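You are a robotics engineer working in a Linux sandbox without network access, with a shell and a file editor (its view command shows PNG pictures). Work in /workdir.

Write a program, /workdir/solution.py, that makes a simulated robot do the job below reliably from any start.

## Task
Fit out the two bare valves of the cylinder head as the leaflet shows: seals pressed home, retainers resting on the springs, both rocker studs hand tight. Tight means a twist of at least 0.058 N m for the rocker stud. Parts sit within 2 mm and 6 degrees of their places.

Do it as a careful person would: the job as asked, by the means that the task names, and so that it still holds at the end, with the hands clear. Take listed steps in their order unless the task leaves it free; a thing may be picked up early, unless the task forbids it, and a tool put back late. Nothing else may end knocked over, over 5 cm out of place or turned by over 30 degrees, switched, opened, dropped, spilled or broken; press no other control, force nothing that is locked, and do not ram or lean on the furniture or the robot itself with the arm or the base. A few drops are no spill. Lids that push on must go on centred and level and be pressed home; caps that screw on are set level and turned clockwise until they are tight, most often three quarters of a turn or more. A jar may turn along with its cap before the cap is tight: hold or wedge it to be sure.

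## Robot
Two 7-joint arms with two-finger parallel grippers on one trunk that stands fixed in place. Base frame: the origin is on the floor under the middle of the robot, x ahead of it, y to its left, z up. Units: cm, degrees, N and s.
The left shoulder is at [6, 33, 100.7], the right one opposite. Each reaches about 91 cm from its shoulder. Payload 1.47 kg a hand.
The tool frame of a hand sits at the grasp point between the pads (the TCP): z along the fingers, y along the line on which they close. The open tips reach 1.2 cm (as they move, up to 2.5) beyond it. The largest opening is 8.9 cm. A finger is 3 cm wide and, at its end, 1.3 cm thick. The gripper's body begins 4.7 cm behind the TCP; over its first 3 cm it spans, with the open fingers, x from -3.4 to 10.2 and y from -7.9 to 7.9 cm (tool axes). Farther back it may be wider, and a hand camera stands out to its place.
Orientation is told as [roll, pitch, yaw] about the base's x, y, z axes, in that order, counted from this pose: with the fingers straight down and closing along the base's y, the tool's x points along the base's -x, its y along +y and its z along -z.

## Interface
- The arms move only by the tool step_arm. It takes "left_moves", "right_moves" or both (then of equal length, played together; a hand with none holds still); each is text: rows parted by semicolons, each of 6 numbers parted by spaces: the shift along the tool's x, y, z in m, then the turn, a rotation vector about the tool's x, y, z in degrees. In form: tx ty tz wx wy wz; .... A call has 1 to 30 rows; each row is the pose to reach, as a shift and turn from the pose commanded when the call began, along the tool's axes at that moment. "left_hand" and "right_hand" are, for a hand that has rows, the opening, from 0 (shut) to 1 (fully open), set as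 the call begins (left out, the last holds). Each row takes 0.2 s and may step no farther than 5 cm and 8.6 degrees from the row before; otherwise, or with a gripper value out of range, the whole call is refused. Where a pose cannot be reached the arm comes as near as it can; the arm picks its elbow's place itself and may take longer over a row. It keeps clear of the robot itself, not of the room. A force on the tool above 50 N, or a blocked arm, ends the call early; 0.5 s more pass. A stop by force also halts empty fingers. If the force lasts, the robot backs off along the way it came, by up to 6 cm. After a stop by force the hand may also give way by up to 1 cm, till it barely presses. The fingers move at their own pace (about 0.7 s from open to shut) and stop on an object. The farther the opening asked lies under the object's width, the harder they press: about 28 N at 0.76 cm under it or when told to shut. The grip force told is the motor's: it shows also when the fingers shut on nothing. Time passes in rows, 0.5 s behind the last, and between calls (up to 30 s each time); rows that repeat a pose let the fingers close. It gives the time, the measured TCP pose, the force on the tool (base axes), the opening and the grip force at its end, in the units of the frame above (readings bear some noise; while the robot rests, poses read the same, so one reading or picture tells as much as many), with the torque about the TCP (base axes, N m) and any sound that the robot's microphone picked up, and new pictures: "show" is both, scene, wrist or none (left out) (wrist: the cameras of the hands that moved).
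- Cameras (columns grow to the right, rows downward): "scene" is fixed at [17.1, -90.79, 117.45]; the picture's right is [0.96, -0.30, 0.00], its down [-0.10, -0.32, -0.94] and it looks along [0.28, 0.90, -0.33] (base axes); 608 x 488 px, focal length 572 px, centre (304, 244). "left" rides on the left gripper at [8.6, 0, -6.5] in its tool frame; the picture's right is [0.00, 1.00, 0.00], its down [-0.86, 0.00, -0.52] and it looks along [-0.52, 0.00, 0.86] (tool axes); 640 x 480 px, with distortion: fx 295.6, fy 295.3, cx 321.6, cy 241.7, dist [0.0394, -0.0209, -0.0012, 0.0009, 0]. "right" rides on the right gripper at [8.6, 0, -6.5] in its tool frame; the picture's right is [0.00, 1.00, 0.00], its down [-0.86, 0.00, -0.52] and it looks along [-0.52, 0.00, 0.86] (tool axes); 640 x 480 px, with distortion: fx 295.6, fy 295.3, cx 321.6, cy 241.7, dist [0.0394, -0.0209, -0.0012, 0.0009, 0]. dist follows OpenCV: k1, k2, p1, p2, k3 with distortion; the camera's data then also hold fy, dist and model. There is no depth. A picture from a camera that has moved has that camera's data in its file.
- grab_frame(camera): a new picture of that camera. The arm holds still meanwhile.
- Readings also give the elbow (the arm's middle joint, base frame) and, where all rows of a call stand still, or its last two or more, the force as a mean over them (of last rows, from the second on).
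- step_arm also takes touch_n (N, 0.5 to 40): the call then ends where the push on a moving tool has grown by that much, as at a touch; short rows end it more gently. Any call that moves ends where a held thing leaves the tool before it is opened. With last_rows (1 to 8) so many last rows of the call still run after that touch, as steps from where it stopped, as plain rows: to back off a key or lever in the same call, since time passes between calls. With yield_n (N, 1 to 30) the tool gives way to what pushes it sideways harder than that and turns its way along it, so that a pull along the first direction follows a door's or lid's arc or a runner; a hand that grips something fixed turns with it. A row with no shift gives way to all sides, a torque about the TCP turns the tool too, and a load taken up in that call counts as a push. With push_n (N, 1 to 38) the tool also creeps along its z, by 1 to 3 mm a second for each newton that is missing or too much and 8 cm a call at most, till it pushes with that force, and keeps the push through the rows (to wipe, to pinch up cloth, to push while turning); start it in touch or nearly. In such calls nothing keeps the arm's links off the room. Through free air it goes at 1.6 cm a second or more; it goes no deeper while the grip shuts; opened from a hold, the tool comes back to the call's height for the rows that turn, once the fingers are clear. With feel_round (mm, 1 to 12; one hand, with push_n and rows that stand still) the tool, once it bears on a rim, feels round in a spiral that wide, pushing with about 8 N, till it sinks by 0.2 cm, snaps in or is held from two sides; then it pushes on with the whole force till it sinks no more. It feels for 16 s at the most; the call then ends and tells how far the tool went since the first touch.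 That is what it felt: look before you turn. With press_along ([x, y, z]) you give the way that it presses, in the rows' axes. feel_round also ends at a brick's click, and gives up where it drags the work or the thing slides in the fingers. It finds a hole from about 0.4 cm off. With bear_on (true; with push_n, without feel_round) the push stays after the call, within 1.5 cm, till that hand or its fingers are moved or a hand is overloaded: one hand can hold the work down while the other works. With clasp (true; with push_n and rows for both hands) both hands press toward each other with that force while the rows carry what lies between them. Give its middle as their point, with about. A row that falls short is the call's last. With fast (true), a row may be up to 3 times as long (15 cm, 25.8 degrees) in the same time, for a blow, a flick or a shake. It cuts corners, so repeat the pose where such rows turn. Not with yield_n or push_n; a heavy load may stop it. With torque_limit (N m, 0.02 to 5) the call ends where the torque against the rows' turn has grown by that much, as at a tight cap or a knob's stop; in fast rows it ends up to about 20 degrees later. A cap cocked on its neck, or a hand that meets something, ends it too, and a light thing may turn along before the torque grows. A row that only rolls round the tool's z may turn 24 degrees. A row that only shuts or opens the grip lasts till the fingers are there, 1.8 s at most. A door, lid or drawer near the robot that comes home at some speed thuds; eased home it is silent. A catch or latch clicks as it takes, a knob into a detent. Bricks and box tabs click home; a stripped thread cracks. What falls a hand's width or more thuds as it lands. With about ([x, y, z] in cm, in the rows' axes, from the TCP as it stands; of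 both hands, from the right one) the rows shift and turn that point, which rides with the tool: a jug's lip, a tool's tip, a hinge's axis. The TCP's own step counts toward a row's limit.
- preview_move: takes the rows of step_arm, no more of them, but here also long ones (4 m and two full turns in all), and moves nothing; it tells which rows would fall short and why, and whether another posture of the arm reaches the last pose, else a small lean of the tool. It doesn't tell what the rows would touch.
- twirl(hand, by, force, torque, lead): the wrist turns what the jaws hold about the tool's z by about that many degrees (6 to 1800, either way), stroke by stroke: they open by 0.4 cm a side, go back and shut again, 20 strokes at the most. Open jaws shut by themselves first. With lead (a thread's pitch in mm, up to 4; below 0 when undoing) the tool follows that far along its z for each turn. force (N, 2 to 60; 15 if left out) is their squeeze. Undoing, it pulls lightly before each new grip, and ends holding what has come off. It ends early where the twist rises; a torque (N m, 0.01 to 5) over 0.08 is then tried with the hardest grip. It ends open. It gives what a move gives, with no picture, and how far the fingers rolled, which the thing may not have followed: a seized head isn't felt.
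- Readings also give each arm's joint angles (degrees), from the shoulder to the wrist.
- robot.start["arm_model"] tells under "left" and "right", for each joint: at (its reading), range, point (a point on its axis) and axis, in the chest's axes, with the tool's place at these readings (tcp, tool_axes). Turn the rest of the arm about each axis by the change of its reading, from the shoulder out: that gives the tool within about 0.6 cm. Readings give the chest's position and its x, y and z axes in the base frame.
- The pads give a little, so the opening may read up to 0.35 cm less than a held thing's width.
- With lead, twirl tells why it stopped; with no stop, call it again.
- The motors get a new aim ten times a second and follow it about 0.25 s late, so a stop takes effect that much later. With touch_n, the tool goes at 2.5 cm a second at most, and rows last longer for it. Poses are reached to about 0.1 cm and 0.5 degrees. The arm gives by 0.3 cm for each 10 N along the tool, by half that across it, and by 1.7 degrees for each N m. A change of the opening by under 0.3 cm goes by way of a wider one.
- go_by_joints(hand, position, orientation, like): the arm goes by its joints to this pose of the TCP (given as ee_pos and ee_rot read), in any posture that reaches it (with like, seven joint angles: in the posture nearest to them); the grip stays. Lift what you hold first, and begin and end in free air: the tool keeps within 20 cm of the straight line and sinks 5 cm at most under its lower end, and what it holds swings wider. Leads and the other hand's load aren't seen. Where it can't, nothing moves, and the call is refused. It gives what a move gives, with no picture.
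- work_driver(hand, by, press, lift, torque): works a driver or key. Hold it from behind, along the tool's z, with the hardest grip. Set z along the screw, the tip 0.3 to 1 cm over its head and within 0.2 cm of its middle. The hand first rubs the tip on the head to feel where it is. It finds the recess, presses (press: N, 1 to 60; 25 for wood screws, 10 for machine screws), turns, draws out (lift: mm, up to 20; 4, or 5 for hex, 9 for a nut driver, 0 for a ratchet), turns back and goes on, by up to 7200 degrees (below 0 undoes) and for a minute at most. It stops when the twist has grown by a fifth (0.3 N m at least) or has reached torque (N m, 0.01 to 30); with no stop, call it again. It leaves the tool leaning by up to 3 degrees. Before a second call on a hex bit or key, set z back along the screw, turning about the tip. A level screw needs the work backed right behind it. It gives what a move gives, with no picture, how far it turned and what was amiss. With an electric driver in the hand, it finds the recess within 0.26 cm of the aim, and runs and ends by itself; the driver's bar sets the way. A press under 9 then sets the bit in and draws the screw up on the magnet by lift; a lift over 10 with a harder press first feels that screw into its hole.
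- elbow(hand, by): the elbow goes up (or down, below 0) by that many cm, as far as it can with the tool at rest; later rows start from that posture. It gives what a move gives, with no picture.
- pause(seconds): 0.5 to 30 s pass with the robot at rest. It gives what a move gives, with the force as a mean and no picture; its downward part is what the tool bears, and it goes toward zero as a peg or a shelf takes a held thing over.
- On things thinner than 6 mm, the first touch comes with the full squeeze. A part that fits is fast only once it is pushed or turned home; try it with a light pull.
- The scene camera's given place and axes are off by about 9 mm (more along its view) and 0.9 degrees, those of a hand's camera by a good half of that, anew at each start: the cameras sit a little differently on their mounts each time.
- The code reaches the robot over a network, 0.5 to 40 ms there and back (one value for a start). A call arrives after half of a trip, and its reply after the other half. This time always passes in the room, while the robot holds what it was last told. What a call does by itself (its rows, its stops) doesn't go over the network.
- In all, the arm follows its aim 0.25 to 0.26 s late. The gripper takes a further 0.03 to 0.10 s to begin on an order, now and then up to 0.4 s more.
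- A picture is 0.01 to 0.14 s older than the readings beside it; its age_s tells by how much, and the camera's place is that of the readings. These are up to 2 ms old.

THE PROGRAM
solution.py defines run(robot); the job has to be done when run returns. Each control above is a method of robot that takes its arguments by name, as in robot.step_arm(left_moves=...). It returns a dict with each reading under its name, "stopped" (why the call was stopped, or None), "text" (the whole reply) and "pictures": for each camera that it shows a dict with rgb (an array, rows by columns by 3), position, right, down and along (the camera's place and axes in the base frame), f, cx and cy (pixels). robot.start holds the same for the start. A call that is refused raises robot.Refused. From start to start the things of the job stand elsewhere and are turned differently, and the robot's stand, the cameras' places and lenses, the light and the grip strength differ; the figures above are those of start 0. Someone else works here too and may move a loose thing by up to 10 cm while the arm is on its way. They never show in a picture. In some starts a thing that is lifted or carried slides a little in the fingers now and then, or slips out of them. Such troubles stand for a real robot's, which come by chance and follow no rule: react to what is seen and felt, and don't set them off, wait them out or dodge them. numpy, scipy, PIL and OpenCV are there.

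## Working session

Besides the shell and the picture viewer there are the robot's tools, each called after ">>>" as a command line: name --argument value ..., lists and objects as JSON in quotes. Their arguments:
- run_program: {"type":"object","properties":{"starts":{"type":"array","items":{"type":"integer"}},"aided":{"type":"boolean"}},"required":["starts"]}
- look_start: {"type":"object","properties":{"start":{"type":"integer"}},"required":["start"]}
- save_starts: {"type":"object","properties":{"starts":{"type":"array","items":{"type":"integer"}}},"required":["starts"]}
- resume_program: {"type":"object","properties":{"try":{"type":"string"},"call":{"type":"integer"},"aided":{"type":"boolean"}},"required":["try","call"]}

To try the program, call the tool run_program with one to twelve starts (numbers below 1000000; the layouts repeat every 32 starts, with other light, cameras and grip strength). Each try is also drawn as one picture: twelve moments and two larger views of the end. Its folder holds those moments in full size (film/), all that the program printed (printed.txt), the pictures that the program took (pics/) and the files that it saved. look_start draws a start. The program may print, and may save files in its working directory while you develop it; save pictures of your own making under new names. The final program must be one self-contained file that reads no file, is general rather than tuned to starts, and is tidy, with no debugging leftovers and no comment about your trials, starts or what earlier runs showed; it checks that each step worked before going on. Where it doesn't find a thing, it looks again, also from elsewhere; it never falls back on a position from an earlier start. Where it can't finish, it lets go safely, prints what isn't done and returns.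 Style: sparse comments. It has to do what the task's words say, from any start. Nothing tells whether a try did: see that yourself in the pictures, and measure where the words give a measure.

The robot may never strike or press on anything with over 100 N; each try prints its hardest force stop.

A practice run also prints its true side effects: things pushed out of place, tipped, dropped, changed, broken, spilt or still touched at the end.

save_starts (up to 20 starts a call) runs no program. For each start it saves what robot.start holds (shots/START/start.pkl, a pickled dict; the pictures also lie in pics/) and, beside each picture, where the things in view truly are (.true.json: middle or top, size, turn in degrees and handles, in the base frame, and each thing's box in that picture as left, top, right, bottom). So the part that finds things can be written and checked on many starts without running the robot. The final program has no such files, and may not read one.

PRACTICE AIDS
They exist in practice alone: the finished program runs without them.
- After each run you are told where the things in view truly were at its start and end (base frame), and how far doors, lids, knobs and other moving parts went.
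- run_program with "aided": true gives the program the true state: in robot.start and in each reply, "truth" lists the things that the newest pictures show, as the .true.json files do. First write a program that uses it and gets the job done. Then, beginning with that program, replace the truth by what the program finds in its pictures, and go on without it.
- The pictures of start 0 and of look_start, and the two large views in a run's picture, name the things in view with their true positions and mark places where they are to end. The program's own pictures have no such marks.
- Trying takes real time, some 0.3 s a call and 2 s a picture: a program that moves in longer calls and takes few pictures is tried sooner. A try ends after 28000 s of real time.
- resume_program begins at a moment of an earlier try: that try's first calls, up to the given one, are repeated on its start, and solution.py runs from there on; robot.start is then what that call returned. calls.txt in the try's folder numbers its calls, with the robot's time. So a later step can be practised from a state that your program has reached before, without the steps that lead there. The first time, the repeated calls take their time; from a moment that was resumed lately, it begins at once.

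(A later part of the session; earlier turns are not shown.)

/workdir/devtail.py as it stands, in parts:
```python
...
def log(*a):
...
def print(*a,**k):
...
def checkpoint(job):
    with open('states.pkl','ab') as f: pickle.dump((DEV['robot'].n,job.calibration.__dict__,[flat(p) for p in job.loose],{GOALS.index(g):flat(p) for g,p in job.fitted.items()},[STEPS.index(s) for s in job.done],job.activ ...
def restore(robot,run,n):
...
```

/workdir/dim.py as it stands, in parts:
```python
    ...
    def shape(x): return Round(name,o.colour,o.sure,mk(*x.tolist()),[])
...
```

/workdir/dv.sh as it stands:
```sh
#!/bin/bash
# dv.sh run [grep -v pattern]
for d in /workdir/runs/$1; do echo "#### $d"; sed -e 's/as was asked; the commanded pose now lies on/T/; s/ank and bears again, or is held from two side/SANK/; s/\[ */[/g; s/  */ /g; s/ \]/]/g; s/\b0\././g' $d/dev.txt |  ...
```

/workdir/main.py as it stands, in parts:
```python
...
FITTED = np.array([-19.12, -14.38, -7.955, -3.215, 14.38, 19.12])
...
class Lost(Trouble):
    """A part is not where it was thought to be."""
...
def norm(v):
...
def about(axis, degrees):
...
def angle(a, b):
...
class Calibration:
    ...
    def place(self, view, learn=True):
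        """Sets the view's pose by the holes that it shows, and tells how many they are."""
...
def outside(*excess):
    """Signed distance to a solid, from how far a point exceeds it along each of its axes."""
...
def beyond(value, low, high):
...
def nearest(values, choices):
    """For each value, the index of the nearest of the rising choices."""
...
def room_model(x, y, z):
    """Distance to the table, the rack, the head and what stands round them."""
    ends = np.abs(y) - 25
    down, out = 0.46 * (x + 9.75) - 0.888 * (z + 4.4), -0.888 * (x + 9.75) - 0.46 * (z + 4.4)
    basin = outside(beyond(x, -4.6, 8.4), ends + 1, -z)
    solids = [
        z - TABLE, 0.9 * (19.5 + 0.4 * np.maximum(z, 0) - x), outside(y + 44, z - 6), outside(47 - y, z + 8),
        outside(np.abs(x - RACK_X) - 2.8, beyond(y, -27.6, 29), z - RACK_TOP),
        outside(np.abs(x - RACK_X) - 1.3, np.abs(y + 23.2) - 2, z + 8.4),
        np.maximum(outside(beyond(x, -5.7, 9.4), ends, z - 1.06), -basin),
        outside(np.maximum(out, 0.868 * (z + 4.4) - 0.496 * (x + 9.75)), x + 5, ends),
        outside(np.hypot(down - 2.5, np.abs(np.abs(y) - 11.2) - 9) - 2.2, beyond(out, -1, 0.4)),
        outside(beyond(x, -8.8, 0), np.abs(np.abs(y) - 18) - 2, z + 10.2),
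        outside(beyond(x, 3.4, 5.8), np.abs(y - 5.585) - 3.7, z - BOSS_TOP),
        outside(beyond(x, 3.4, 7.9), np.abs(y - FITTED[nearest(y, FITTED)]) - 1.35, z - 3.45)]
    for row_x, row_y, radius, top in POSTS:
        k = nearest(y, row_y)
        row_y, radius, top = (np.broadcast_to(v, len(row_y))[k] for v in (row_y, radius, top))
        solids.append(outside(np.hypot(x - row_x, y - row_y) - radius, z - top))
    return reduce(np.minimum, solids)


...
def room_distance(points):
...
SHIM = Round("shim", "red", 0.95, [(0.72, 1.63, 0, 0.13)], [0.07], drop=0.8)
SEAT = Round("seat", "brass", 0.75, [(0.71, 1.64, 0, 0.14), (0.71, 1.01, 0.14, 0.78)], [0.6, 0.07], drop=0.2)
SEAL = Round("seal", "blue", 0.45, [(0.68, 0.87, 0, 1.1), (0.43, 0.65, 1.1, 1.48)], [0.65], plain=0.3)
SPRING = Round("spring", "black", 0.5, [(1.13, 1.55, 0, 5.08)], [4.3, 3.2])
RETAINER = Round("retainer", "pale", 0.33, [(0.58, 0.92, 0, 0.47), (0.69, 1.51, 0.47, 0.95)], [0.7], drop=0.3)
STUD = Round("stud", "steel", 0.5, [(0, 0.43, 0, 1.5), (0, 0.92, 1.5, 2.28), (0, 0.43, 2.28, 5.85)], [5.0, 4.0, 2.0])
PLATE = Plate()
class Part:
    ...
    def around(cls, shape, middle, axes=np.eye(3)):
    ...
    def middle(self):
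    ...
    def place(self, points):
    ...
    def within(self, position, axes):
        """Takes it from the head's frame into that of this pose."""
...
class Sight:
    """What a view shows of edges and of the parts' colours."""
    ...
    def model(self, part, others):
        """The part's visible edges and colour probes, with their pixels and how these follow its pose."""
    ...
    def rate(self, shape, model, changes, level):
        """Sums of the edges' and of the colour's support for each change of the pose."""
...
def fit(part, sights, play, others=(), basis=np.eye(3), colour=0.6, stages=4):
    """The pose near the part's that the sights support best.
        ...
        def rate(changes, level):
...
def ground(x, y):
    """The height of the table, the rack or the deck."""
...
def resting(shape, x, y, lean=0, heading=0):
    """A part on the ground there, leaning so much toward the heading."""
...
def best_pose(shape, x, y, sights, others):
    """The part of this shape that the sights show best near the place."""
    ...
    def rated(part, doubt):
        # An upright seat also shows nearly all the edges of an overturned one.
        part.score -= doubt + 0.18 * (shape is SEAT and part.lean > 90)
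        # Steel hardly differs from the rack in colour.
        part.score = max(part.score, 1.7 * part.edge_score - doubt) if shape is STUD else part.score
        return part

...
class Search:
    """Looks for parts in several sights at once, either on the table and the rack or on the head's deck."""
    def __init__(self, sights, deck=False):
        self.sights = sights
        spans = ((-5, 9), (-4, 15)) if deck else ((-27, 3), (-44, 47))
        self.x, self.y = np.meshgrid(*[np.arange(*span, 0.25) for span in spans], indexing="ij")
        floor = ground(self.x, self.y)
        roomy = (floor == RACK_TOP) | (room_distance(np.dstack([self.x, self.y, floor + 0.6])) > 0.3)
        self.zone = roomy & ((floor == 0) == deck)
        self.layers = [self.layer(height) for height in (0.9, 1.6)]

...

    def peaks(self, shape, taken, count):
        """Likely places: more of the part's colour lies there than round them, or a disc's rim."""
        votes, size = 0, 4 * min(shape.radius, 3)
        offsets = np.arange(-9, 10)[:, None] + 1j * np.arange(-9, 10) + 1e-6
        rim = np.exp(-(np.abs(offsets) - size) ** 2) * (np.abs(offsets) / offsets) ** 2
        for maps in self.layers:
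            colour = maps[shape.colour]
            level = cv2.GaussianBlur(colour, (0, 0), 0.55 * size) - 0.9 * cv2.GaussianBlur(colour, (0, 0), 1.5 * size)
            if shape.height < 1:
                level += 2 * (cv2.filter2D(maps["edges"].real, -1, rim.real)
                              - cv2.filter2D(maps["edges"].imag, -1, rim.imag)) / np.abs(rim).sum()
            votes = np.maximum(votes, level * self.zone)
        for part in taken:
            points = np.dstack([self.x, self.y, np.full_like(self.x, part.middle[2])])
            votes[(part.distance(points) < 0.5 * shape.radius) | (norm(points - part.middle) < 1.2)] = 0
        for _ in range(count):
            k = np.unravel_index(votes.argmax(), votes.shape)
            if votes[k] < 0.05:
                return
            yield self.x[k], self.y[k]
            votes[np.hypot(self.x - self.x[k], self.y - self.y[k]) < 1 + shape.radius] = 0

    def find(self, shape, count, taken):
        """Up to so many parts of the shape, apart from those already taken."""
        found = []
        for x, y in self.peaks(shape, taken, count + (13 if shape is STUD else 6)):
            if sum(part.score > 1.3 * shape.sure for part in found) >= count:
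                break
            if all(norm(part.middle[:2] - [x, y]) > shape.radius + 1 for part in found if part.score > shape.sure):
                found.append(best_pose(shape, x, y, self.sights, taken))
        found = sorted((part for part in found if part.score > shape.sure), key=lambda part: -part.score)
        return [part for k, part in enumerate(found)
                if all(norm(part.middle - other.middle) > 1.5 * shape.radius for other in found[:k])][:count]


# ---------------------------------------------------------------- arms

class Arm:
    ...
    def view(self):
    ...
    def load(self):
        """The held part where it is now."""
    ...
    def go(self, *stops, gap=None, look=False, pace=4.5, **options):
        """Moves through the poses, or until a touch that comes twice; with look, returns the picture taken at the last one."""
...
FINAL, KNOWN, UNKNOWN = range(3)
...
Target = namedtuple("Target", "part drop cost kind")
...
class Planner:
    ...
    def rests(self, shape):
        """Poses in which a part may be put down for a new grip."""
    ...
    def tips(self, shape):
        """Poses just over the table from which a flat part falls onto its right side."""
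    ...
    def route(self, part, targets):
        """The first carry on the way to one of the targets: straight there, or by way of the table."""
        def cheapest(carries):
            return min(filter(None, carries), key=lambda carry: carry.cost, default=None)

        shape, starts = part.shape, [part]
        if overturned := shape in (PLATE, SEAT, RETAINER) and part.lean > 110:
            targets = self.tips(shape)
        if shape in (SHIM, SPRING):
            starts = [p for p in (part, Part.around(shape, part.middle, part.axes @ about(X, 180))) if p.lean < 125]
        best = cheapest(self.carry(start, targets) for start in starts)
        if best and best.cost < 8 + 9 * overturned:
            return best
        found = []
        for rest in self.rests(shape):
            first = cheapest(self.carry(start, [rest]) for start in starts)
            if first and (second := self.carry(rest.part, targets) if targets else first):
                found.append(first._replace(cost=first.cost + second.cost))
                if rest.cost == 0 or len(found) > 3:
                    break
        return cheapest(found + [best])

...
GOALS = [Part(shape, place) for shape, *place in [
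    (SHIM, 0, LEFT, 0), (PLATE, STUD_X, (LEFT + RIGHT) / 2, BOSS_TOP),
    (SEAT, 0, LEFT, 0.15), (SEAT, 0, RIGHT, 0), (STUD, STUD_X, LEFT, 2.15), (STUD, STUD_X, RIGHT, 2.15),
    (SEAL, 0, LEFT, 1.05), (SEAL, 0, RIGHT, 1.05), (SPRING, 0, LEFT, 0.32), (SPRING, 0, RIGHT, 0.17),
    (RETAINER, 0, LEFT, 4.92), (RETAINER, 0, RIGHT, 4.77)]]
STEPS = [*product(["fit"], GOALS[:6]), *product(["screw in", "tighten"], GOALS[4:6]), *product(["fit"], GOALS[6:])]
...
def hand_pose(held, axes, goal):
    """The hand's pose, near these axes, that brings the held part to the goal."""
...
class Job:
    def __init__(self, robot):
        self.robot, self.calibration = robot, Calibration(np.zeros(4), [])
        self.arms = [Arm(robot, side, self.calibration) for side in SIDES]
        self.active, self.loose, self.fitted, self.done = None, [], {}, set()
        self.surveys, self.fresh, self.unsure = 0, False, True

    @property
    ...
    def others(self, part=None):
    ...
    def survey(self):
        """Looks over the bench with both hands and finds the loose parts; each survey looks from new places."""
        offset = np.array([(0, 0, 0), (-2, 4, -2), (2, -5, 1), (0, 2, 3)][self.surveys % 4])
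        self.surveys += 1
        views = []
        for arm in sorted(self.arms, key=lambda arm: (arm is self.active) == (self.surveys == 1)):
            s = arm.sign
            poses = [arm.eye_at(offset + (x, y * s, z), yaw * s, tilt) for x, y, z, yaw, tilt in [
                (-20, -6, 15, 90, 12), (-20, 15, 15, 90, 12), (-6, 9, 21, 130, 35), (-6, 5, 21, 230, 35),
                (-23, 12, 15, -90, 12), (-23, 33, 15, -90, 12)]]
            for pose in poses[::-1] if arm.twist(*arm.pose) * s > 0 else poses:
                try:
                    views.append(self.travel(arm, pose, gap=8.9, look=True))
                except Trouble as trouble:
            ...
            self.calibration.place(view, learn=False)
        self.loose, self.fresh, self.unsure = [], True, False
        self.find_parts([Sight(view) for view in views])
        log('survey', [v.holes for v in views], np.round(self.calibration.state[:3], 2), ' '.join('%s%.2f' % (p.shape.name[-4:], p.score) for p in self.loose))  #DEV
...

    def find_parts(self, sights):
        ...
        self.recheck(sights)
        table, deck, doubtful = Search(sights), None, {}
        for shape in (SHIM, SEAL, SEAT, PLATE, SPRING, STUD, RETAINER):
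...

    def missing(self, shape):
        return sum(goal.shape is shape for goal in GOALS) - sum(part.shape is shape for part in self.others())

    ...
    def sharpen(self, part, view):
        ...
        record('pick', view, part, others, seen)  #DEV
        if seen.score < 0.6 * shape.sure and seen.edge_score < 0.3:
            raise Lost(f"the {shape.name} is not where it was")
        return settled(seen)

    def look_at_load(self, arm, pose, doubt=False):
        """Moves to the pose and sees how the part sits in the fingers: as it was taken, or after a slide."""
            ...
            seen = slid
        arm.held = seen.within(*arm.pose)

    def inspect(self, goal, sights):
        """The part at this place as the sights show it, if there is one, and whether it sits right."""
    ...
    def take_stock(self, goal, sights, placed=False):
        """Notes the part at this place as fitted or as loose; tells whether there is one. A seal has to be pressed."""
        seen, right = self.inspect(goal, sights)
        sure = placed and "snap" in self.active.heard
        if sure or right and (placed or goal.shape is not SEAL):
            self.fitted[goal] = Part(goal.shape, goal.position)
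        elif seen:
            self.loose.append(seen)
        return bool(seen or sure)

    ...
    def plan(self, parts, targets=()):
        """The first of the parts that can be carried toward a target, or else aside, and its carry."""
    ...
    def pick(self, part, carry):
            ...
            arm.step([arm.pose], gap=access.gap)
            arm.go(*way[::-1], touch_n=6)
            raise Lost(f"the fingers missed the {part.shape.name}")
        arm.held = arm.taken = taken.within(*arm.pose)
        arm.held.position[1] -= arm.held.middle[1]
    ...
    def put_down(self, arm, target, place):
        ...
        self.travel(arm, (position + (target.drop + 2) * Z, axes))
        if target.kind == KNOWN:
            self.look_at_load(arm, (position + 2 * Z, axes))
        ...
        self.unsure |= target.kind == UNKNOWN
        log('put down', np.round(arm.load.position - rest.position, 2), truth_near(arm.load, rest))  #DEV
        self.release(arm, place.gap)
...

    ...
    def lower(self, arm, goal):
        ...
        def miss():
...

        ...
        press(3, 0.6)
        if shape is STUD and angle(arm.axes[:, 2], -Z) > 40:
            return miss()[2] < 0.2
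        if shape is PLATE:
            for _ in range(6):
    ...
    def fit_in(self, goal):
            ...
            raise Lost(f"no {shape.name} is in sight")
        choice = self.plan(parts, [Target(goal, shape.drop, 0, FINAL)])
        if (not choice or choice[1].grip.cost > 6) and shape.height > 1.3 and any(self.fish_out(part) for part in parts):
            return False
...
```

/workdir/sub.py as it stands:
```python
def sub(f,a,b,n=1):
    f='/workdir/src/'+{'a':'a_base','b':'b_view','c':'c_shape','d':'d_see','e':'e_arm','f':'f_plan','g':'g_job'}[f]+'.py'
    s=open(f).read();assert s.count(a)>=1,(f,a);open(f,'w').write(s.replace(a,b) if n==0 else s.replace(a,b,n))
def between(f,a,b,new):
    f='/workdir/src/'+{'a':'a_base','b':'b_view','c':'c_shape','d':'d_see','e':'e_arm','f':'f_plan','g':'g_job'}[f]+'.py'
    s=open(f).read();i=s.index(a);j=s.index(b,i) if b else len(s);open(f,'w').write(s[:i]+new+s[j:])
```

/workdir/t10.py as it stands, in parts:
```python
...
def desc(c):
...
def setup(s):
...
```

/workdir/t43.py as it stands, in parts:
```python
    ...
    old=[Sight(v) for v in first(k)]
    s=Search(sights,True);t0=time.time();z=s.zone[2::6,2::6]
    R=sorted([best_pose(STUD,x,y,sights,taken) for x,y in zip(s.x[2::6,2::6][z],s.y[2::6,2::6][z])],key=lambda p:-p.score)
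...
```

```bash
cd /workdir && cat > e2.py <<'EOF'
from sub import *
between('d','    def peaks(self','        for part in taken:','''    def colour_votes(self, shape):
        """High where more of the part's colour lies than round the place, or a disc's rim."""
        votes, size = 0, 4 * min(shape.radius, 3)
        offsets = np.arange(-9, 10)[:, None] + 1j * np.arange(-9, 10) + 1e-6
        rim = np.exp(-(np.abs(offsets) - size) ** 2) * (np.abs(offsets) / offsets) ** 2
        for maps in self.layers:
            colour = maps[shape.colour]
            level = cv2.GaussianBlur(colour, (0, 0), 0.55 * size) - 0.9 * cv2.GaussianBlur(colour, (0, 0), 1.5 * size)
            if shape.height < 1:
                level += 2 * (cv2.filter2D(maps["edges"].real, -1, rim.real)
                              - cv2.filter2D(maps["edges"].imag, -1, rim.imag)) / np.abs(rim).sum()
            votes = np.maximum(votes, level)
        return votes

    def outline_votes(self, shape, taken):
        """High where the edges of a lying part show; a slow search for one that has the deck's colour."""
        votes = np.zeros(self.x.shape)
        sights = sorted(self.sights, key=lambda sight: norm(sight.view.eye - [5, 5, 20]))[:4]
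        for i, j, heading in product(range(0, votes.shape[0], 10), range(0, votes.shape[1], 10), range(0, 360, 15)):
            xs, ys, block = (grid[i:i + 10, j:j + 10] for grid in (self.x, self.y, votes))
            part = Part.around(shape, np.array([xs.mean(), ys.mean(), 0.8]), about(Z, heading) @ about(Y, 95))
            changes = np.c_[xs.ravel() - xs.mean(), ys.ravel() - ys.mean(), np.zeros((xs.size, 4))]
            models = [(sight, model) for sight in sights if (model := sight.model(part, taken))]
            support = sum(sight.rate(shape, model, changes, 1)[0] for sight, model in models) + 0 * xs.ravel()
            support *= room_distance(part.place(shape.faces) + changes[:, None, :3]).min(1) > -0.4
            block[:] = np.maximum(block, support.reshape(xs.shape) / (200 + sum(model[4] for _, model in models)))
        return votes

    def peaks(self, shape, taken, count):
        """The likeliest places for a part of the shape."""
        votes = self.zone * (self.outline_votes(shape, taken) if self.deck and shape is STUD else self.colour_votes(shape))
''')
sub('d','''        self.sights = sights
        spans''','''        self.sights, self.deck = sights, deck
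        spans''')
EOF
python3 e2.py; python3 -c "import build;build.load()"; python3 - <<'EOF'
s=open('/workdir/t43.py').read()
s=s[:s.index("    s=Search")]+'''    s=Search(sights,True);t0=time.time();K=list(s.peaks(STUD,taken,7));t1=time.time()
    R=[best_pose(STUD,x,y,sights,taken) for x,y in K]
    print(k,np.round(t[1],1),'%.0fs %.0fs'%(t1-t0,time.time()-t1))
    for p,q in zip(R,K): 
        if p.score>.35 or norm(t[1][:2]-q)<1: print('   ',K.index(q),*q,np.round(p.middle,1),'l%d s%.2f e%.2f old %.2f'%(p.lean,p.score,p.edge_score,fit(p,old,[0]*6,stages=0).edge_score),'*'*int(ok(p,t)),flush=True)
'''
open('/workdir/t43.py','w').write(s)
EOF
(NB=1 python3 t43.py D202_409 D224_265 D236_146 D2_172 > o1.txt &  NB=1 python3 t43.py D202_476 D224_295 D236_173 D22_180 > o2.txt; wait); cat o1.txt o2.txt
```

```text
D202_409 [6.6 1.6 0.8] 70s 21s
    0 6.75 1.5 [6.6 1.5 0.9] l95 s0.52 e0.31 old 0.02 *
    1 6.25 8.0 [6.1 8.7 0.8] l96 s0.42 e0.24 old 0.10 
    3 7.25 4.25 [8.5 4.3 1.7] l91 s0.44 e0.31 old 0.16 
D224_265 [ 6.2 -0.6  0.8] 70s 35s
    0 6.25 -0.5 [ 5.4 -0.9  3.2] l77 s-0.14 e0.10 old 0.02 
    2 -3.25 12.25 [-5.2 12.2  2.6] l73 s0.36 e0.27 old 0.25 
    3 7.0 1.5 [8.4 1.2 1.7] l92 s0.54 e0.38 old 0.32 
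D236_146 [1.  5.  0.9] 59s 21s
    0 1.0 5.0 [1.  5.  0.9] l95 s0.55 e0.33 old 0.03 *
    2 7.25 9.75 [8.  9.6 1.8] l86 s0.42 e0.22 old -0.04 
    5 5.5 11.0 [ 6.5 10.3  3.4] l90 s0.41 e0.25 old 0.02 
D2_172 [-2.3  0.2  0.8] 57s 21s
    0 -2.25 0.25 [-2.3  0.3  0.8] l95 s0.49 e0.29 old 0.01 *
D202_476 [6.6 1.6 0.8] 65s 22s
    0 6.75 1.5 [6.6 1.5 0.8] l96 s0.53 e0.31 old 0.02 *
    1 8.0 8.25 [8.6 7.5 1.4] l94 s0.37 e0.38 old 0.25 
D224_295 [ 6.2 -0.6  0.8] 67s 33s
    2 7.25 10.25 [8.3 9.5 1.6] l95 s0.41 e0.21 old 0.01 
D236_173 [1.  5.  0.9] 61s 21s
    0 1.0 5.0 [1.1 4.9 0.8] l96 s0.52 e0.31 old 0.03 *
    1 8.0 7.25 [8.2 7.3 2.2] l102 s0.54 e0.38 old 0.10 
D22_180 [-0.6 -0.7  0.8] 54s 26s
    0 -0.5 -0.75 [-0.6 -0.6  0.8] l95 s0.52 e0.31 old 0.07 *
    6 -3.75 3.25 [-5.3  2.9  2.4] l82 s0.37 e0.28 old 0.04 
```

```bash
cd /workdir && cat > e2.py <<'EOF'
from sub import *
# perception
sub('c','''        outside(beyond(x, 3.4, 7.9), np.abs(y - FITTED[nearest(y, FITTED)]) - 1.35, z - 3.45)]''',
'''        outside(beyond(x, 3.4, 5.9), np.abs(y - FITTED[nearest(y, FITTED)]) - 1.35, z - 3.45),
        outside(beyond(x, 3.4, 7.9), np.abs(y - FITTED[nearest(y, FITTED)]) - 1.35, beyond(z, 2.8, 3.45))]''')
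sub('d','''range(0, votes.shape[0], 10), range(0, votes.shape[1], 10), range(0, 360, 15)):
            xs, ys, block = (grid[i:i + 10, j:j + 10]''','''range(0, votes.shape[0], 14), range(0, votes.shape[1], 13), range(0, 360, 18)):
            xs, ys, block = (grid[i:i + 14, j:j + 13]''')
sub('d','''            support = sum(sight.rate(shape, model, changes, 1)[0] for sight, model in models) + 0 * xs.ravel()
            support *= room_distance(part.place(shape.faces) + changes[:, None, :3]).min(1) > -0.4
''','''            free = room_distance(part.place(shape.faces[::3]) + changes[:, None, :3]).min(1) > -0.4
            support = free * sum(sight.rate(shape, model, changes, 1)[0] for sight, model in models)
''')
sub('d','''        # Steel hardly differs from the rack in colour.
        part.score = max(part.score, 1.7 * part.edge_score - doubt) if shape is STUD else part.score
''','''        # Steel hardly differs from the rack in colour, and even less from the deck.
        if shape is STUD:
            part.score = max(part.score, (2 if ground(x, y) == 0 else 1.7) * (part.edge_score - doubt))
''')
between('d','    def find(self',None,'''    def find(self, shape, count, taken):
        """Parts of the shape, apart from those taken, the likeliest first; it stops at so many clear ones."""
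        found = []
        for x, y in self.peaks(shape, taken, count + (6 if shape is not STUD else 3 if self.deck else 13)):
            if sum(part.score > 1.3 * shape.sure for part in found) >= count:
                break
            if all(norm(part.middle[:2] - [x, y]) > shape.radius + 1 for part in found if part.score > shape.sure):
                found.append(best_pose(shape, x, y, self.sights, taken))
        found = sorted((part for part in found if part.score > shape.sure), key=lambda part: -part.score)
        return [part for k, part in enumerate(found)
                if all(norm(part.middle - other.middle) > 1.5 * shape.radius for other in found[:k])]


''')
sub('g','''        self.surveys, self.fresh, self.unsure = 0, False, True
''','''        self.surveys, self.fresh, self.unsure, self.missed = [], False, True, []
''')
sub('g','''(0, 2, 3)][self.surveys % 4])
        self.surveys += 1
        views = []
        for arm in sorted(self.arms, key=lambda arm: (arm is self.active) == (self.surveys == 1)):''','''(0, 2, 3)][len(self.surveys) % 4])
        views = []
        for arm in sorted(self.arms, key=lambda arm: (arm is self.active) != bool(self.surveys)):''')
sub('g','''        self.loose, self.fresh, self.unsure = [], True, False
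''','''        self.surveys.append(views)
        self.loose, self.fresh, self.unsure = [], True, False
''')
between('g','        table, deck, doubtful = Search','    def missing(self','''        table, doubtful = Search(sights), {}
        for shape in (SHIM, SEAL, SEAT, PLATE, SPRING, STUD, RETAINER):
            found = table.find(shape, self.missing(shape), self.others())
            self.loose += [part for part in found if self.trust(part) > 1.3 * shape.sure][:self.missing(shape)]
            doubtful[shape] = [part for part in found if part not in self.loose]
        for goal in [goal for verb, goal in self.todo if verb == "fit" and goal not in self.fitted][:2]:
            if self.missing(goal.shape):
                self.take_stock(goal, sights)
        for shape, found in doubtful.items():
            if self.missing(shape) and len(self.surveys) > 1:
                # What the first pictures showed on the deck as well is no fallen part.
                first = [Sight(view) for view in self.surveys[0]]
                found += [part for part in Search(sights, deck=True).find(shape, self.missing(shape), self.others())
                          if fit(part, first, [0] * 6, stages=0).edge_score < 0.45 * part.edge_score]
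            self.loose += sorted(found, key=self.trust, reverse=True)[:self.missing(shape)]

    def trust(self, part):
        """The part's score, less for each time that it was not found there at close range."""
        return part.score * 0.8 ** sum(other.shape is part.shape and norm(other.middle - part.middle) < 2 for other in self.missed)

''')
# picking
sub('g','''        if seen.score < 0.6 * shape.sure and seen.edge_score < 0.3:
            raise Lost''','''        if seen.score < 0.6 * shape.sure and seen.edge_score < 0.3 or norm(seen.middle - part.middle) > 0.6 + self.fresh:
            self.missed += [part] * self.fresh
            raise Lost''')
sub('g','''            arm.go(*way[::-1], touch_n=6)
            raise Lost(f"the fingers missed''','''            arm.go(*way[::-1], touch_n=6)
            self.missed.append(part)
            raise Lost(f"the fingers missed''')
sub('g','''        arm.held = seen.within(*arm.pose)
''','''        arm.held = seen.within(*arm.pose)
        return seen.score
''')
between('g','        if target.kind == KNOWN:','        log(\'put down\'','''        doubt = target.kind == UNKNOWN
        if not doubt:
            doubt = self.look_at_load(arm, (position + 2 * Z, axes)) < 0.8 * rest.shape.sure
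            position, axes = hand_pose(arm.held, axes, rest)
        bottom = position + (target.drop - 0.4 if target.drop > 1 else -0.5) * Z
        arm.go((bottom + 1.3 * Z, axes), (bottom, axes), touch_n=2)
        self.loose.append(Part(rest.shape, np.r_[arm.load.position[:2], rest.position[2]], rest.axes))
        self.unsure |= doubt or arm.load.position[2] > rest.position[2] + target.drop + 0.2
''')
sub('g','''        if shape is STUD and angle(arm.axes[:, 2], -Z) > 40:
            return miss()[2] < 0.2
''','')
sub('f','''            targets = self.tips(shape)
''','''            targets = self.tips(shape)
        elif shape is STUD and part.lean > 45 and targets:
            targets = [rest for rest in self.rests(shape) if rest.part.lean < 45]
''')
sub('f','''        """The first carry on the way to one of the targets: straight there, or by way of the table."""
''','''        """The first carry on the way to one of the targets: straight there, or by way of the table.

        A flat part that lies upside down is tipped over first, and a lying stud is stood up.
        """
''')
EOF
python3 e2.py; sed -i 's/job.active and job.active.side,job.surveys,/job.active and job.active.side,len(job.surveys),/' devtail.py; cat t15.py t10.py | head -70
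```

```text
from t10 import *
import main
main.log=lambda *a:None;main.describe=lambda c:''
def test(job,p,goal):
    t=time.time();job.loose.append(p)
    r=job.plan([p],[Target(goal,goal.shape.drop,0,FINAL)]) or job.plan([p],None);job.loose.remove(p)
    print(p.shape.name,np.round(p.middle,1),'l%d'%p.lean,(desc(r[1])+('' if r[1].target.kind==FINAL else '->l%d'%(r[1].target.part.lean))) if r else None,'%.0fs'%(time.time()-t),flush=True)
if __name__=='__main__':
  job=setup(1);job.loose=[p for p in job.loose if p.shape in (RETAINER,SPRING)]
  for x,y in ((-23,20),(-11.7,20.3),(-2.2,11.4),(-9.3,14)):
    test(job,resting(SHIM,x,y),GOALS[0])
    test(job,resting(SEAT,x,y,180),GOALS[2])
    test(job,resting(RETAINER,x,y,180),GOALS[10])
  for x in (-10.8,-11.4):
    for h in (0,20): test(job,resting(SEAL,x,2.1,90,h),GOALS[7])
  test(job,resting(SEAL,-11.3,.6),GOALS[7])
import os
os.environ['OMP_NUM_THREADS']=os.environ['OPENBLAS_NUM_THREADS']='1'
import build;build.load()
from main import *
from lay import things,origin,SH
import pickle,sys,time,types
SHP=dict(shim=SHIM,plate=PLATE,seat=SEAT,stud=STUD,seal=SEAL,spring=SPRING,retainer=RETAINER)
def parts(s):
    if os.path.exists(f'v/det{s}.pkl') and len(d:=pickle.load(open(f'v/det{s}.pkl','rb')))==12:
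        return [Part(SHP[n.split()[-1]],a,b) for n,a,b in d]
    out=[]
    for t in things(s):
        if t['name'] in SH:
            sh=SHP[SH[t['name']]];c=np.array(t['centre'])-origin(s)
            if sh is PLATE: ax=about(Z,t['yaw']+90);out.append(Part(sh,c-ax@[1.1,0,.6],ax));continue
            h=0 if t['tilt']>50 and c[0]>-17 else 180 if t['tilt']>50 else 90
            if s==26 and sh is SEAL: h=20
            if sh.height<1 and t['tilt']: h=-90 if min(PEGS,key=lambda y:abs(y-c[1]))>c[1] else 90
            out.append(Part.around(sh,c+[0,0,.03],about(Z,h)@about(Y,t['tilt'])))
    return out
def desc(c):
    g=c.grip;tilt=g.tilt;tip=g.position+g.axes[:,2]*tip_reach(g.width)
    a=g.pose(c.part,c.pick.spin);b=g.pose(c.target.part,c.place.spin)
    return '%s%s b%d e%.1f/%.1f c%.1f(%.1f,%.1f,%.1f) t%d'%(c.part.shape.name[:4],c.arm.side[0].upper(),tilt,tip[2],tip[0],c.cost,g.cost,c.pick.cost,c.place.cost,angle(a[1][:,2],-Z))
def setup(s):
    st=pickle.load(open(f'shots/{s}/start.pkl','rb'));st['arm_model']=pickle.load(open('runs/011_start1/arm_model.pkl','rb'))
    job=Job(types.SimpleNamespace(start=st));job.calibration=cal=Calibration(np.r_[origin(s),0],[a.view() for a in job.arms])
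    for a in job.arms: a.calibration=cal;a.note(a.reply)
    job.loose=parts(s);job.in_reach=lambda *a:True
    return job
if __name__=='__main__':
  import main;main.log=lambda *a:None;main.describe=lambda c:''
  for s in map(int,sys.argv[1:]):
    job=setup(s);out=[];t0=time.time()
    for goal in GOALS:
        sh=goal.shape
        for k in range(5):
            t1=time.time()
            ps=sorted((p for p in job.loose if p.shape is sh),key=lambda p:p.lean>35)
            r=job.plan(ps,[Target(goal,sh.drop,0,FINAL)]) or job.plan(ps,None)
            if not r:
                p=ps[0];out.append('NONE %s %s l%d'%(sh.name,np.round(p.middle,1),p.lean));job.loose.remove(p);break
            p,c=r
            job.loose.remove(p)
            if c.cost>5 or time.time()-t1>25 or not (c.target.kind==FINAL) or len(sys.argv)<4: out.append(desc(c)+('' if (c.target.kind==FINAL) else '->l%d'%(c.target.part.lean))+' %.0fs'%(time.time()-t1))
            if (c.target.kind==FINAL): break
            job.loose.append(c.target.part)
        job.fitted[goal]=Part(sh,goal.position)
        if goal is GOALS[5]:
            for g in GOALS[4:6]:
                stud=job.fitted[g]
                try:
                    arm,grip,first,span=job.stroke(stud,[proper_grip(STUD, STUD.holds[0], tilt, 0.9, 0) for tilt in TILTS[:9]],np.arange(360,0,-5),2.2,1.1);out.append('S%s%d/%d'%(arm.side[0],grip.tilt,span))
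                    stud.position[2]-=1.1
```

```bash
cd /workdir && cat > e2.py <<'EOF'
from sub import *
sub('g','''        for goal in [goal for verb, goal in self.todo if verb == "fit" and goal not in self.fitted][:2]:
            if self.missing(goal.shape):
                self.take_stock(goal, sights)
''','''        for goal in [goal for verb, goal in self.todo if verb == "fit" and goal not in self.fitted][:2]:
            if self.missing(goal.shape):
                self.take_stock(goal, sights)
''')
EOF
python3 -c "import build;build.load()"; (python3 t10.py 0 3 11 12 > o1.txt & sleep 2; python3 t10.py 13 17 19 23 > o2.txt; wait); cat o1.txt o2.txt | cut -c1-600
```

```text
0 79s studL b58 e4.0/0.3 c9.5(2.3,3.7,3.2) t38->l0 11s | Sl0/165 | Hl8/34 | Sl0/165 | Hl8/34
3 42s studR b52 e4.0/-0.4 c9.2(2.3,5.1,1.4) t44->l0 11s | Sl0/165 | Hl8/34 | Sl0/165 | Hl8/34
11 48s studL b58 e4.1/0.5 c12.2(4.8,4.6,2.5) t38->l0 9s | Sl0/165 | Hl8/34 | Sl0/165 | Hl8/34
12 129s studR b122 e3.0/-0.3 c17.4(2.1,2.6,0.5) t27->l96 65s | studR b58 e1.4/0.0 c10.8(2.0,3.5,5.0) t38->l0 10s | Sl0/165 | Hl8/34 | Sl0/165 | Hl8/34 | sealL b38 e1.1/0.3 c14.9(5.4,5.0,1.4) t38->l0 22s
13 107s studL b114 e2.1/0.3 c11.6(1.5,2.1,0.3) t18->l96 64s | studL b58 e3.6/0.2 c6.4(2.2,1.5,2.4) t38->l0 8s | Sr18/140 | Hl8/34 | Sr6/160 | Hr8/34
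17 121s studL b18 e4.2/0.8 c2.4(0.7,1.2,0.2) t18 28s | studL b114 e2.1/0.3 c13.2(1.5,1.9,0.4) t18->l96 62s | studL b52 e4.0/-0.4 c8.0(2.3,4.0,1.4) t44->l0 11s | Sl0/165 | Hl8/34 | Sl0/165 | Hl8/34
19 130s guidR b18 e0.9/1.5 c7.5(3.4,0.4,1.6) t18 2s | seatR b11 e0.6/-1.4 c5.1(2.3,0.3,2.2) t11 23s | studL b58 e3.6/0.2 c8.4(2.2,3.1,2.8) t38->l0 11s | Sr25/100 | Hl18/36 | Sr25/120 | Hr8/34 | sealR b11 e0.4/-1.1 c3.5(1.1,0.9,1.2) t11 37s
23 89s studR b38 e4.4/-0.8 c11.1(3.3,6.7,0.7) t57->l0 9s | Sl0/165 | Hl8/34 | Sl0/165 | Hl8/34 | sealR b114 e1.7/0.1 c14.4(2.1,1.2,0.5) t24->l90 46s | sealR b45 e0.2/-0.2 c9.3(2.7,3.9,2.0) t45 23s
```

```bash
cd /workdir && ./dv.sh '031_start255' 'hex|stroke|placed' | awk '/plan == retainer/{f=1} f' | sed -n 1,24p; grep -h "plan ==" runs/029*/dev.txt runs/03*/dev.txt | sed -e 's/\[ */[/g; s/  */ /g' | awk '{s=$0; sub(/.* c[0-9.]*\(/,"",s); sub(/,.*/,"",s); if (s+0>5.5) print}' | cut -d' ' -f3- | cut -c1-110 | sort -u | head -50
```

```text
437 1094 plan == retainer [-17.1 -2.4 -9.1] left b0 e0.4/.0 c0.7(.0,.5,.3) t0 gap1.3 way2 
439 1099 pick retainer h1 s0.47 d [-.02 .19 .] at [-17.08 -2.14 -9.6] l5.0 ERR [-.08 .12 -.12] l6
441 1103 pick off [.05 -.09 .09] False
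442 1105 grip 3.08/3.02 28.0 [.4, -.5, -.1]
444 1108 !! the retainer slipped from the fingers
462 1146 survey [3, 2, 15, 11, 3, 1, 5, 4, 15, 13, 4, 4] [50.47 -9. 84.1] iner0.46 iner0.70
462 1146 plan == retainer [-17. -9.5 -8.5] right b0 e0.4/.0 c0.9(.0,.7,.2) t0 gap1.3 way2 
464 1177 pick retainer h2 s0.71 d [.04 -.01 -.01] at [-16.99 -9.54 -8.96] l1.4 ERR [-. -.04 -.08] l0
466 1182 pick off [.06 .09 -.01] False
467 1183 grip 3.05/3.02 27.9 [.2, -.1, .2]
470 1188 held retainer h4 s0.69 d [-.03 -.08 .] at [-. 7.85 6.53] l0.0 ERR [-. -.05 -.09] l0
472 1190 low [.05 -.09 .99] [.3, -.1, .3] T [.1 -.05 1.01] l0
474 1192 low [.07 -.06 .19] T [-.5, .2, .3] T [.1 .05 .21] l1
476 1194 plan == retainer [-2.7 5.4 .5] left b58 e1.7/-.3 c21.3(9.2,5.7,5.3) t58 gap1.3 way2 REST [-24. 4. -11.]
485 1225 pick retainer h6 s0.71 d [-.02 .01 .02] at [-2.7 5.46 .02] l1.5 ERR [-.01 .05 -.01] l0
487 1229 pick off [-.02 -.08 .05] False
488 1230 grip 2.97/3.02 28.0 [.3, .2, -.3]
493 1240 !! the retainer slipped from the fingers
516 1289 survey [1, 2, 10, 11, 2, 2, 3, 4, 13, 12, 2, 4] [50.46 -8.99 84.11] iner0.34
516 1289 !! there is no way to take the retainer
534 1359 survey [3, 6, 11, 14, 5, 7, 7, 5, 15, 15, 4, 4] [50.45 -8.98 84.11] 
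534 1359 !! no retainer is in sight
553 1430 survey [2, 6, 11, 15, 3, 6, 6, 6, 15, 15, 6, 3] [50.45 -8.98 84.11] iner0.43
553 1430 !! there is no way to take the retainer
plan == retainer [-2.7 5.4 0.5] left b58 e1.7/-0.3 c21.3(9.2,5.7,5.3) t58 gap1.3 way2 REST [-24. 4. -11.]
plan == retainer [-21.3 8. -10.7] left b142 e-0.0/-0.7 c17.8(7.2,2.0,2.4) t38 gap1.3 way2 REST [-24. 8. -10.]
plan == retainer [-3. 3.8 0.5] right b135 e-0.2/-0.6 c21.2(8.3,2.6,5.7) t45 gap1.3 way2 REST [-24. 4. -10.]
plan == retainer [-3.2 4.2 0.5] right b135 e-0.2/-0.6 c21.0(8.3,2.7,5.1) t45 gap1.3 way2 REST [-24. 14. -10.]
plan == retainer [-3.2 4.2 0.5] right b135 e-0.2/-0.6 c21.2(8.3,2.7,5.2) t45 gap1.3 way2 REST [-24. 4. -10.]
plan == retainer [-3.2 4.2 0.5] right b135 e-0.2/-0.6 c21.6(8.3,2.7,5.7) t45 gap1.3 way2 REST [-24. 4. -10.]
plan == seal [-1. 0.3 0.9] left b75 e-0.2/0.5 c19.7(9.0,1.8,0.2) t24 gap0.7 way2 REST [-24. 4. -10.]
plan == seat [-11.6 12.5 -10.6] right b135 e-0.9/-1.0 c24.2(6.8,4.6,5.8) t39 gap1.3 way5 REST [-24. -18. -10.]
plan == seat [-13.1 15.6 -9.9] right b-38 e1.2/0.8 c12.5(5.6,1.7,2.3) t10 gap1.3 way2 REST [-24. 4. -11.]
plan == stud [-12.4 -5.2 -10.4] left b78 e0.5/-0.2 c12.8(7.7,4.3,0.5) t49 gap1.3 way5 REST [-24. 4. -10.]
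```

```bash
cd /workdir && cat > t44.py <<'EOF'
from t15 import *
job=setup(31);job.loose=[]
for k in range(11): job.fitted[GOALS[k]]=Part(GOALS[k].shape,GOALS[k].position-(GOALS[k].shape is STUD)*1.1*Z)
for p in (resting(RETAINER,-2.7,5.4),resting(RETAINER,-3.1,4,180),resting(RETAINER,-2.8,0,180),resting(RETAINER,-2.8,10.5),resting(RETAINER,2.4,11.5),resting(RETAINER,-21.3,8,180),resting(RETAINER,-12.4,8,180)):
    t=time.time();job.loose=[p]
    a=job.plan([p],[Target(GOALS[11],.3,0,FINAL)]);t1=time.time();b=job.plan([p],None)
    print(np.round(p.middle,1),p.lean,a and desc(a[1]),'|',b and desc(b[1]),'%.0f %.0f'%(t1-t,time.time()-t1),flush=True)
EOF
python3 t44.py; ./dv.sh '030_*' 'hex|stroke|placed' | grep -A5 "plan == retainer \[-3" | cut -c1-130 | head -40
```

```text
[-2.7  5.4  0.5] 0.0 retaL b58 e1.7/-0.3 c21.6(9.2,5.7,5.3) t58 | None 13 20
[-3.1  4.   0.5] 180.0 retaL b135 e-0.2/-0.6 c21.9(8.3,2.8,5.7) t45 | None 54 14
[-2.8  0.   0.5] 180.0 None | None 10 10
[-2.8 10.5  0.5] 0.0 retaL b58 e1.6/-0.4 c19.3(5.6,7.0,5.4) t58 | retaR b14 e1.1/-2.0 c10.8(9.4,1.0,0.1) t14 5 11
[ 2.4 11.5  0.5] 0.0 None | None 8 11
[-21.3   8.  -10.7] 180.0 retaR b180 e0.9/-0.5 c23.2(1.9,0.9,0.8) t0 | retaR b180 e0.9/0.7 c8.7(7.4,0.8,0.2) t0 42 5
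[-12.4   8.  -10.7] 180.0 retaR b142 e-0.0/-1.2 c20.3(3.6,2.9,5.5) t38 | retaL b165 e0.5/-0.7 c9.6(7.6,1.5,0.2) t14 47 6
428 1251 plan == retainer [-3.2 4.2 .5] right b135 e-.2/-.6 c21.0(8.3,2.7,5.1) t45 gap1.3 way2 REST [-24. 14. -10.]
432 1287 right hand would fall short: row 9, 10, 11, 12, 13 (row 9: the arm would meet the other arm; short by .4 cm and 3.0 degre
433 1287 plan == retainer [-3.2 4.2 .5] right b135 e-.2/-.6 c21.2(8.3,2.7,5.2) t45 gap1.3 way2 REST [-24. 4. -10.]
435 1318 right hand would fall short: row 11, 12, 13, 14 (row 11: the arm would meet the other arm; short by .4 cm and 4.0 degrees
436 1318 plan == retainer [-3.2 4.2 .5] right b135 e-.2/-.6 c21.6(8.3,2.7,5.7) t45 gap1.3 way2 REST [-24. 4. -10.]
441 1357 pick retainer h1 s0.37 d [.54 -.19 .] at [-2.69 3.97 .95] l176.0 ERR [.73 -.21 -.52] l157
444 1362 pick off [-.1 -. -.15] True
445 1363 grip 3.02/3.02 22.0 [.5, .6, 2.9]
449 1372 put down [-.03 -.03 1.15] T [-.8 .2 1.67] l49
470 1420 survey [4, 2, 12, 15, 4, 4, 1, 2, 11, 10, 3, 1] [55.46 6.09 84.15] iner1.03
--
496 1478 plan == retainer [-3. 3.8 .5] right b135 e-.2/-.6 c21.2(8.3,2.6,5.7) t45 gap1.3 way2 REST [-24. 4. -10.]
499 1516 pick retainer h1 s0.59 d [.14 . -.01] at [-2.89 3.81 .94] l179.1 ERR [.1 .02 -.03] l180
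502 1522 pick off [-.04 .05 -.09] True
503 1524 grip 2.87/3.02 22.1 [-2.7, -1.5, 3.4]
505 1527 !! the retainer slipped from the fingers
521 1566 survey [8, 6, 17, 15, 5, 5, 2, 5, 12, 16, 3, 6] [55.46 6.09 84.15] iner0.64
521 1566 plan == retainer [-3.1 3.2 .5] right b135 e-.1/-1.1 c18.9(3.9,2.7,5.1) t45 gap1.3 way2 REST [-24. 4. -10.]
529 1615 pick retainer h1 s0.58 d [.21 .01 .] at [-2.88 3.24 .95] l177.4 ERR [.24 .04 -.12] l177
532 1620 pick off [.03 -.06 -.11] True
533 1622 grip 3.05/3.02 22.0 [-.1, -.2, 2.5]
538 1632 put down [-.03 -.2 1.42] T [-.2 -.2 1.54] l79
540 1637 SKIP right retainer
```

```bash
cd /workdir && cat > e2.py <<'EOF'
from sub import *
sub('g','''        """Notes the part at this place as fitted or as loose; tells whether there is one. A seal has to be pressed."""
        seen, right = self.inspect(goal, sights)
        sure = placed and "snap" in self.active.heard
        if sure or right and (placed or goal.shape is not SEAL):
''','''        """Notes the part at this place as fitted or as loose; tells whether there is one.

        A seal counts only once it is pressed, a stud only in a plate that sits right.
        """
        seen, right = self.inspect(goal, sights)
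        sure = placed and "snap" in self.active.heard
        if sure or right and (placed or goal.shape is not SEAL) and (goal.shape is not STUD or GOALS[1] in self.fitted):
''')
sub('g','''        choice = self.plan(parts, [Target(goal, shape.drop, 0, FINAL)])
''','''        standing = [part for part in self.loose if shape is PLATE and part.shape is STUD and part.middle[2] > 4]
        choice = self.plan(standing) or self.plan(parts, [Target(goal, shape.drop, 0, FINAL)])
''')
EOF
python3 e2.py; cat > x7.py <<'EOF'

del STEPS[6:]
EOF
python3 build.py x7.py
```

```text
(no output)
```

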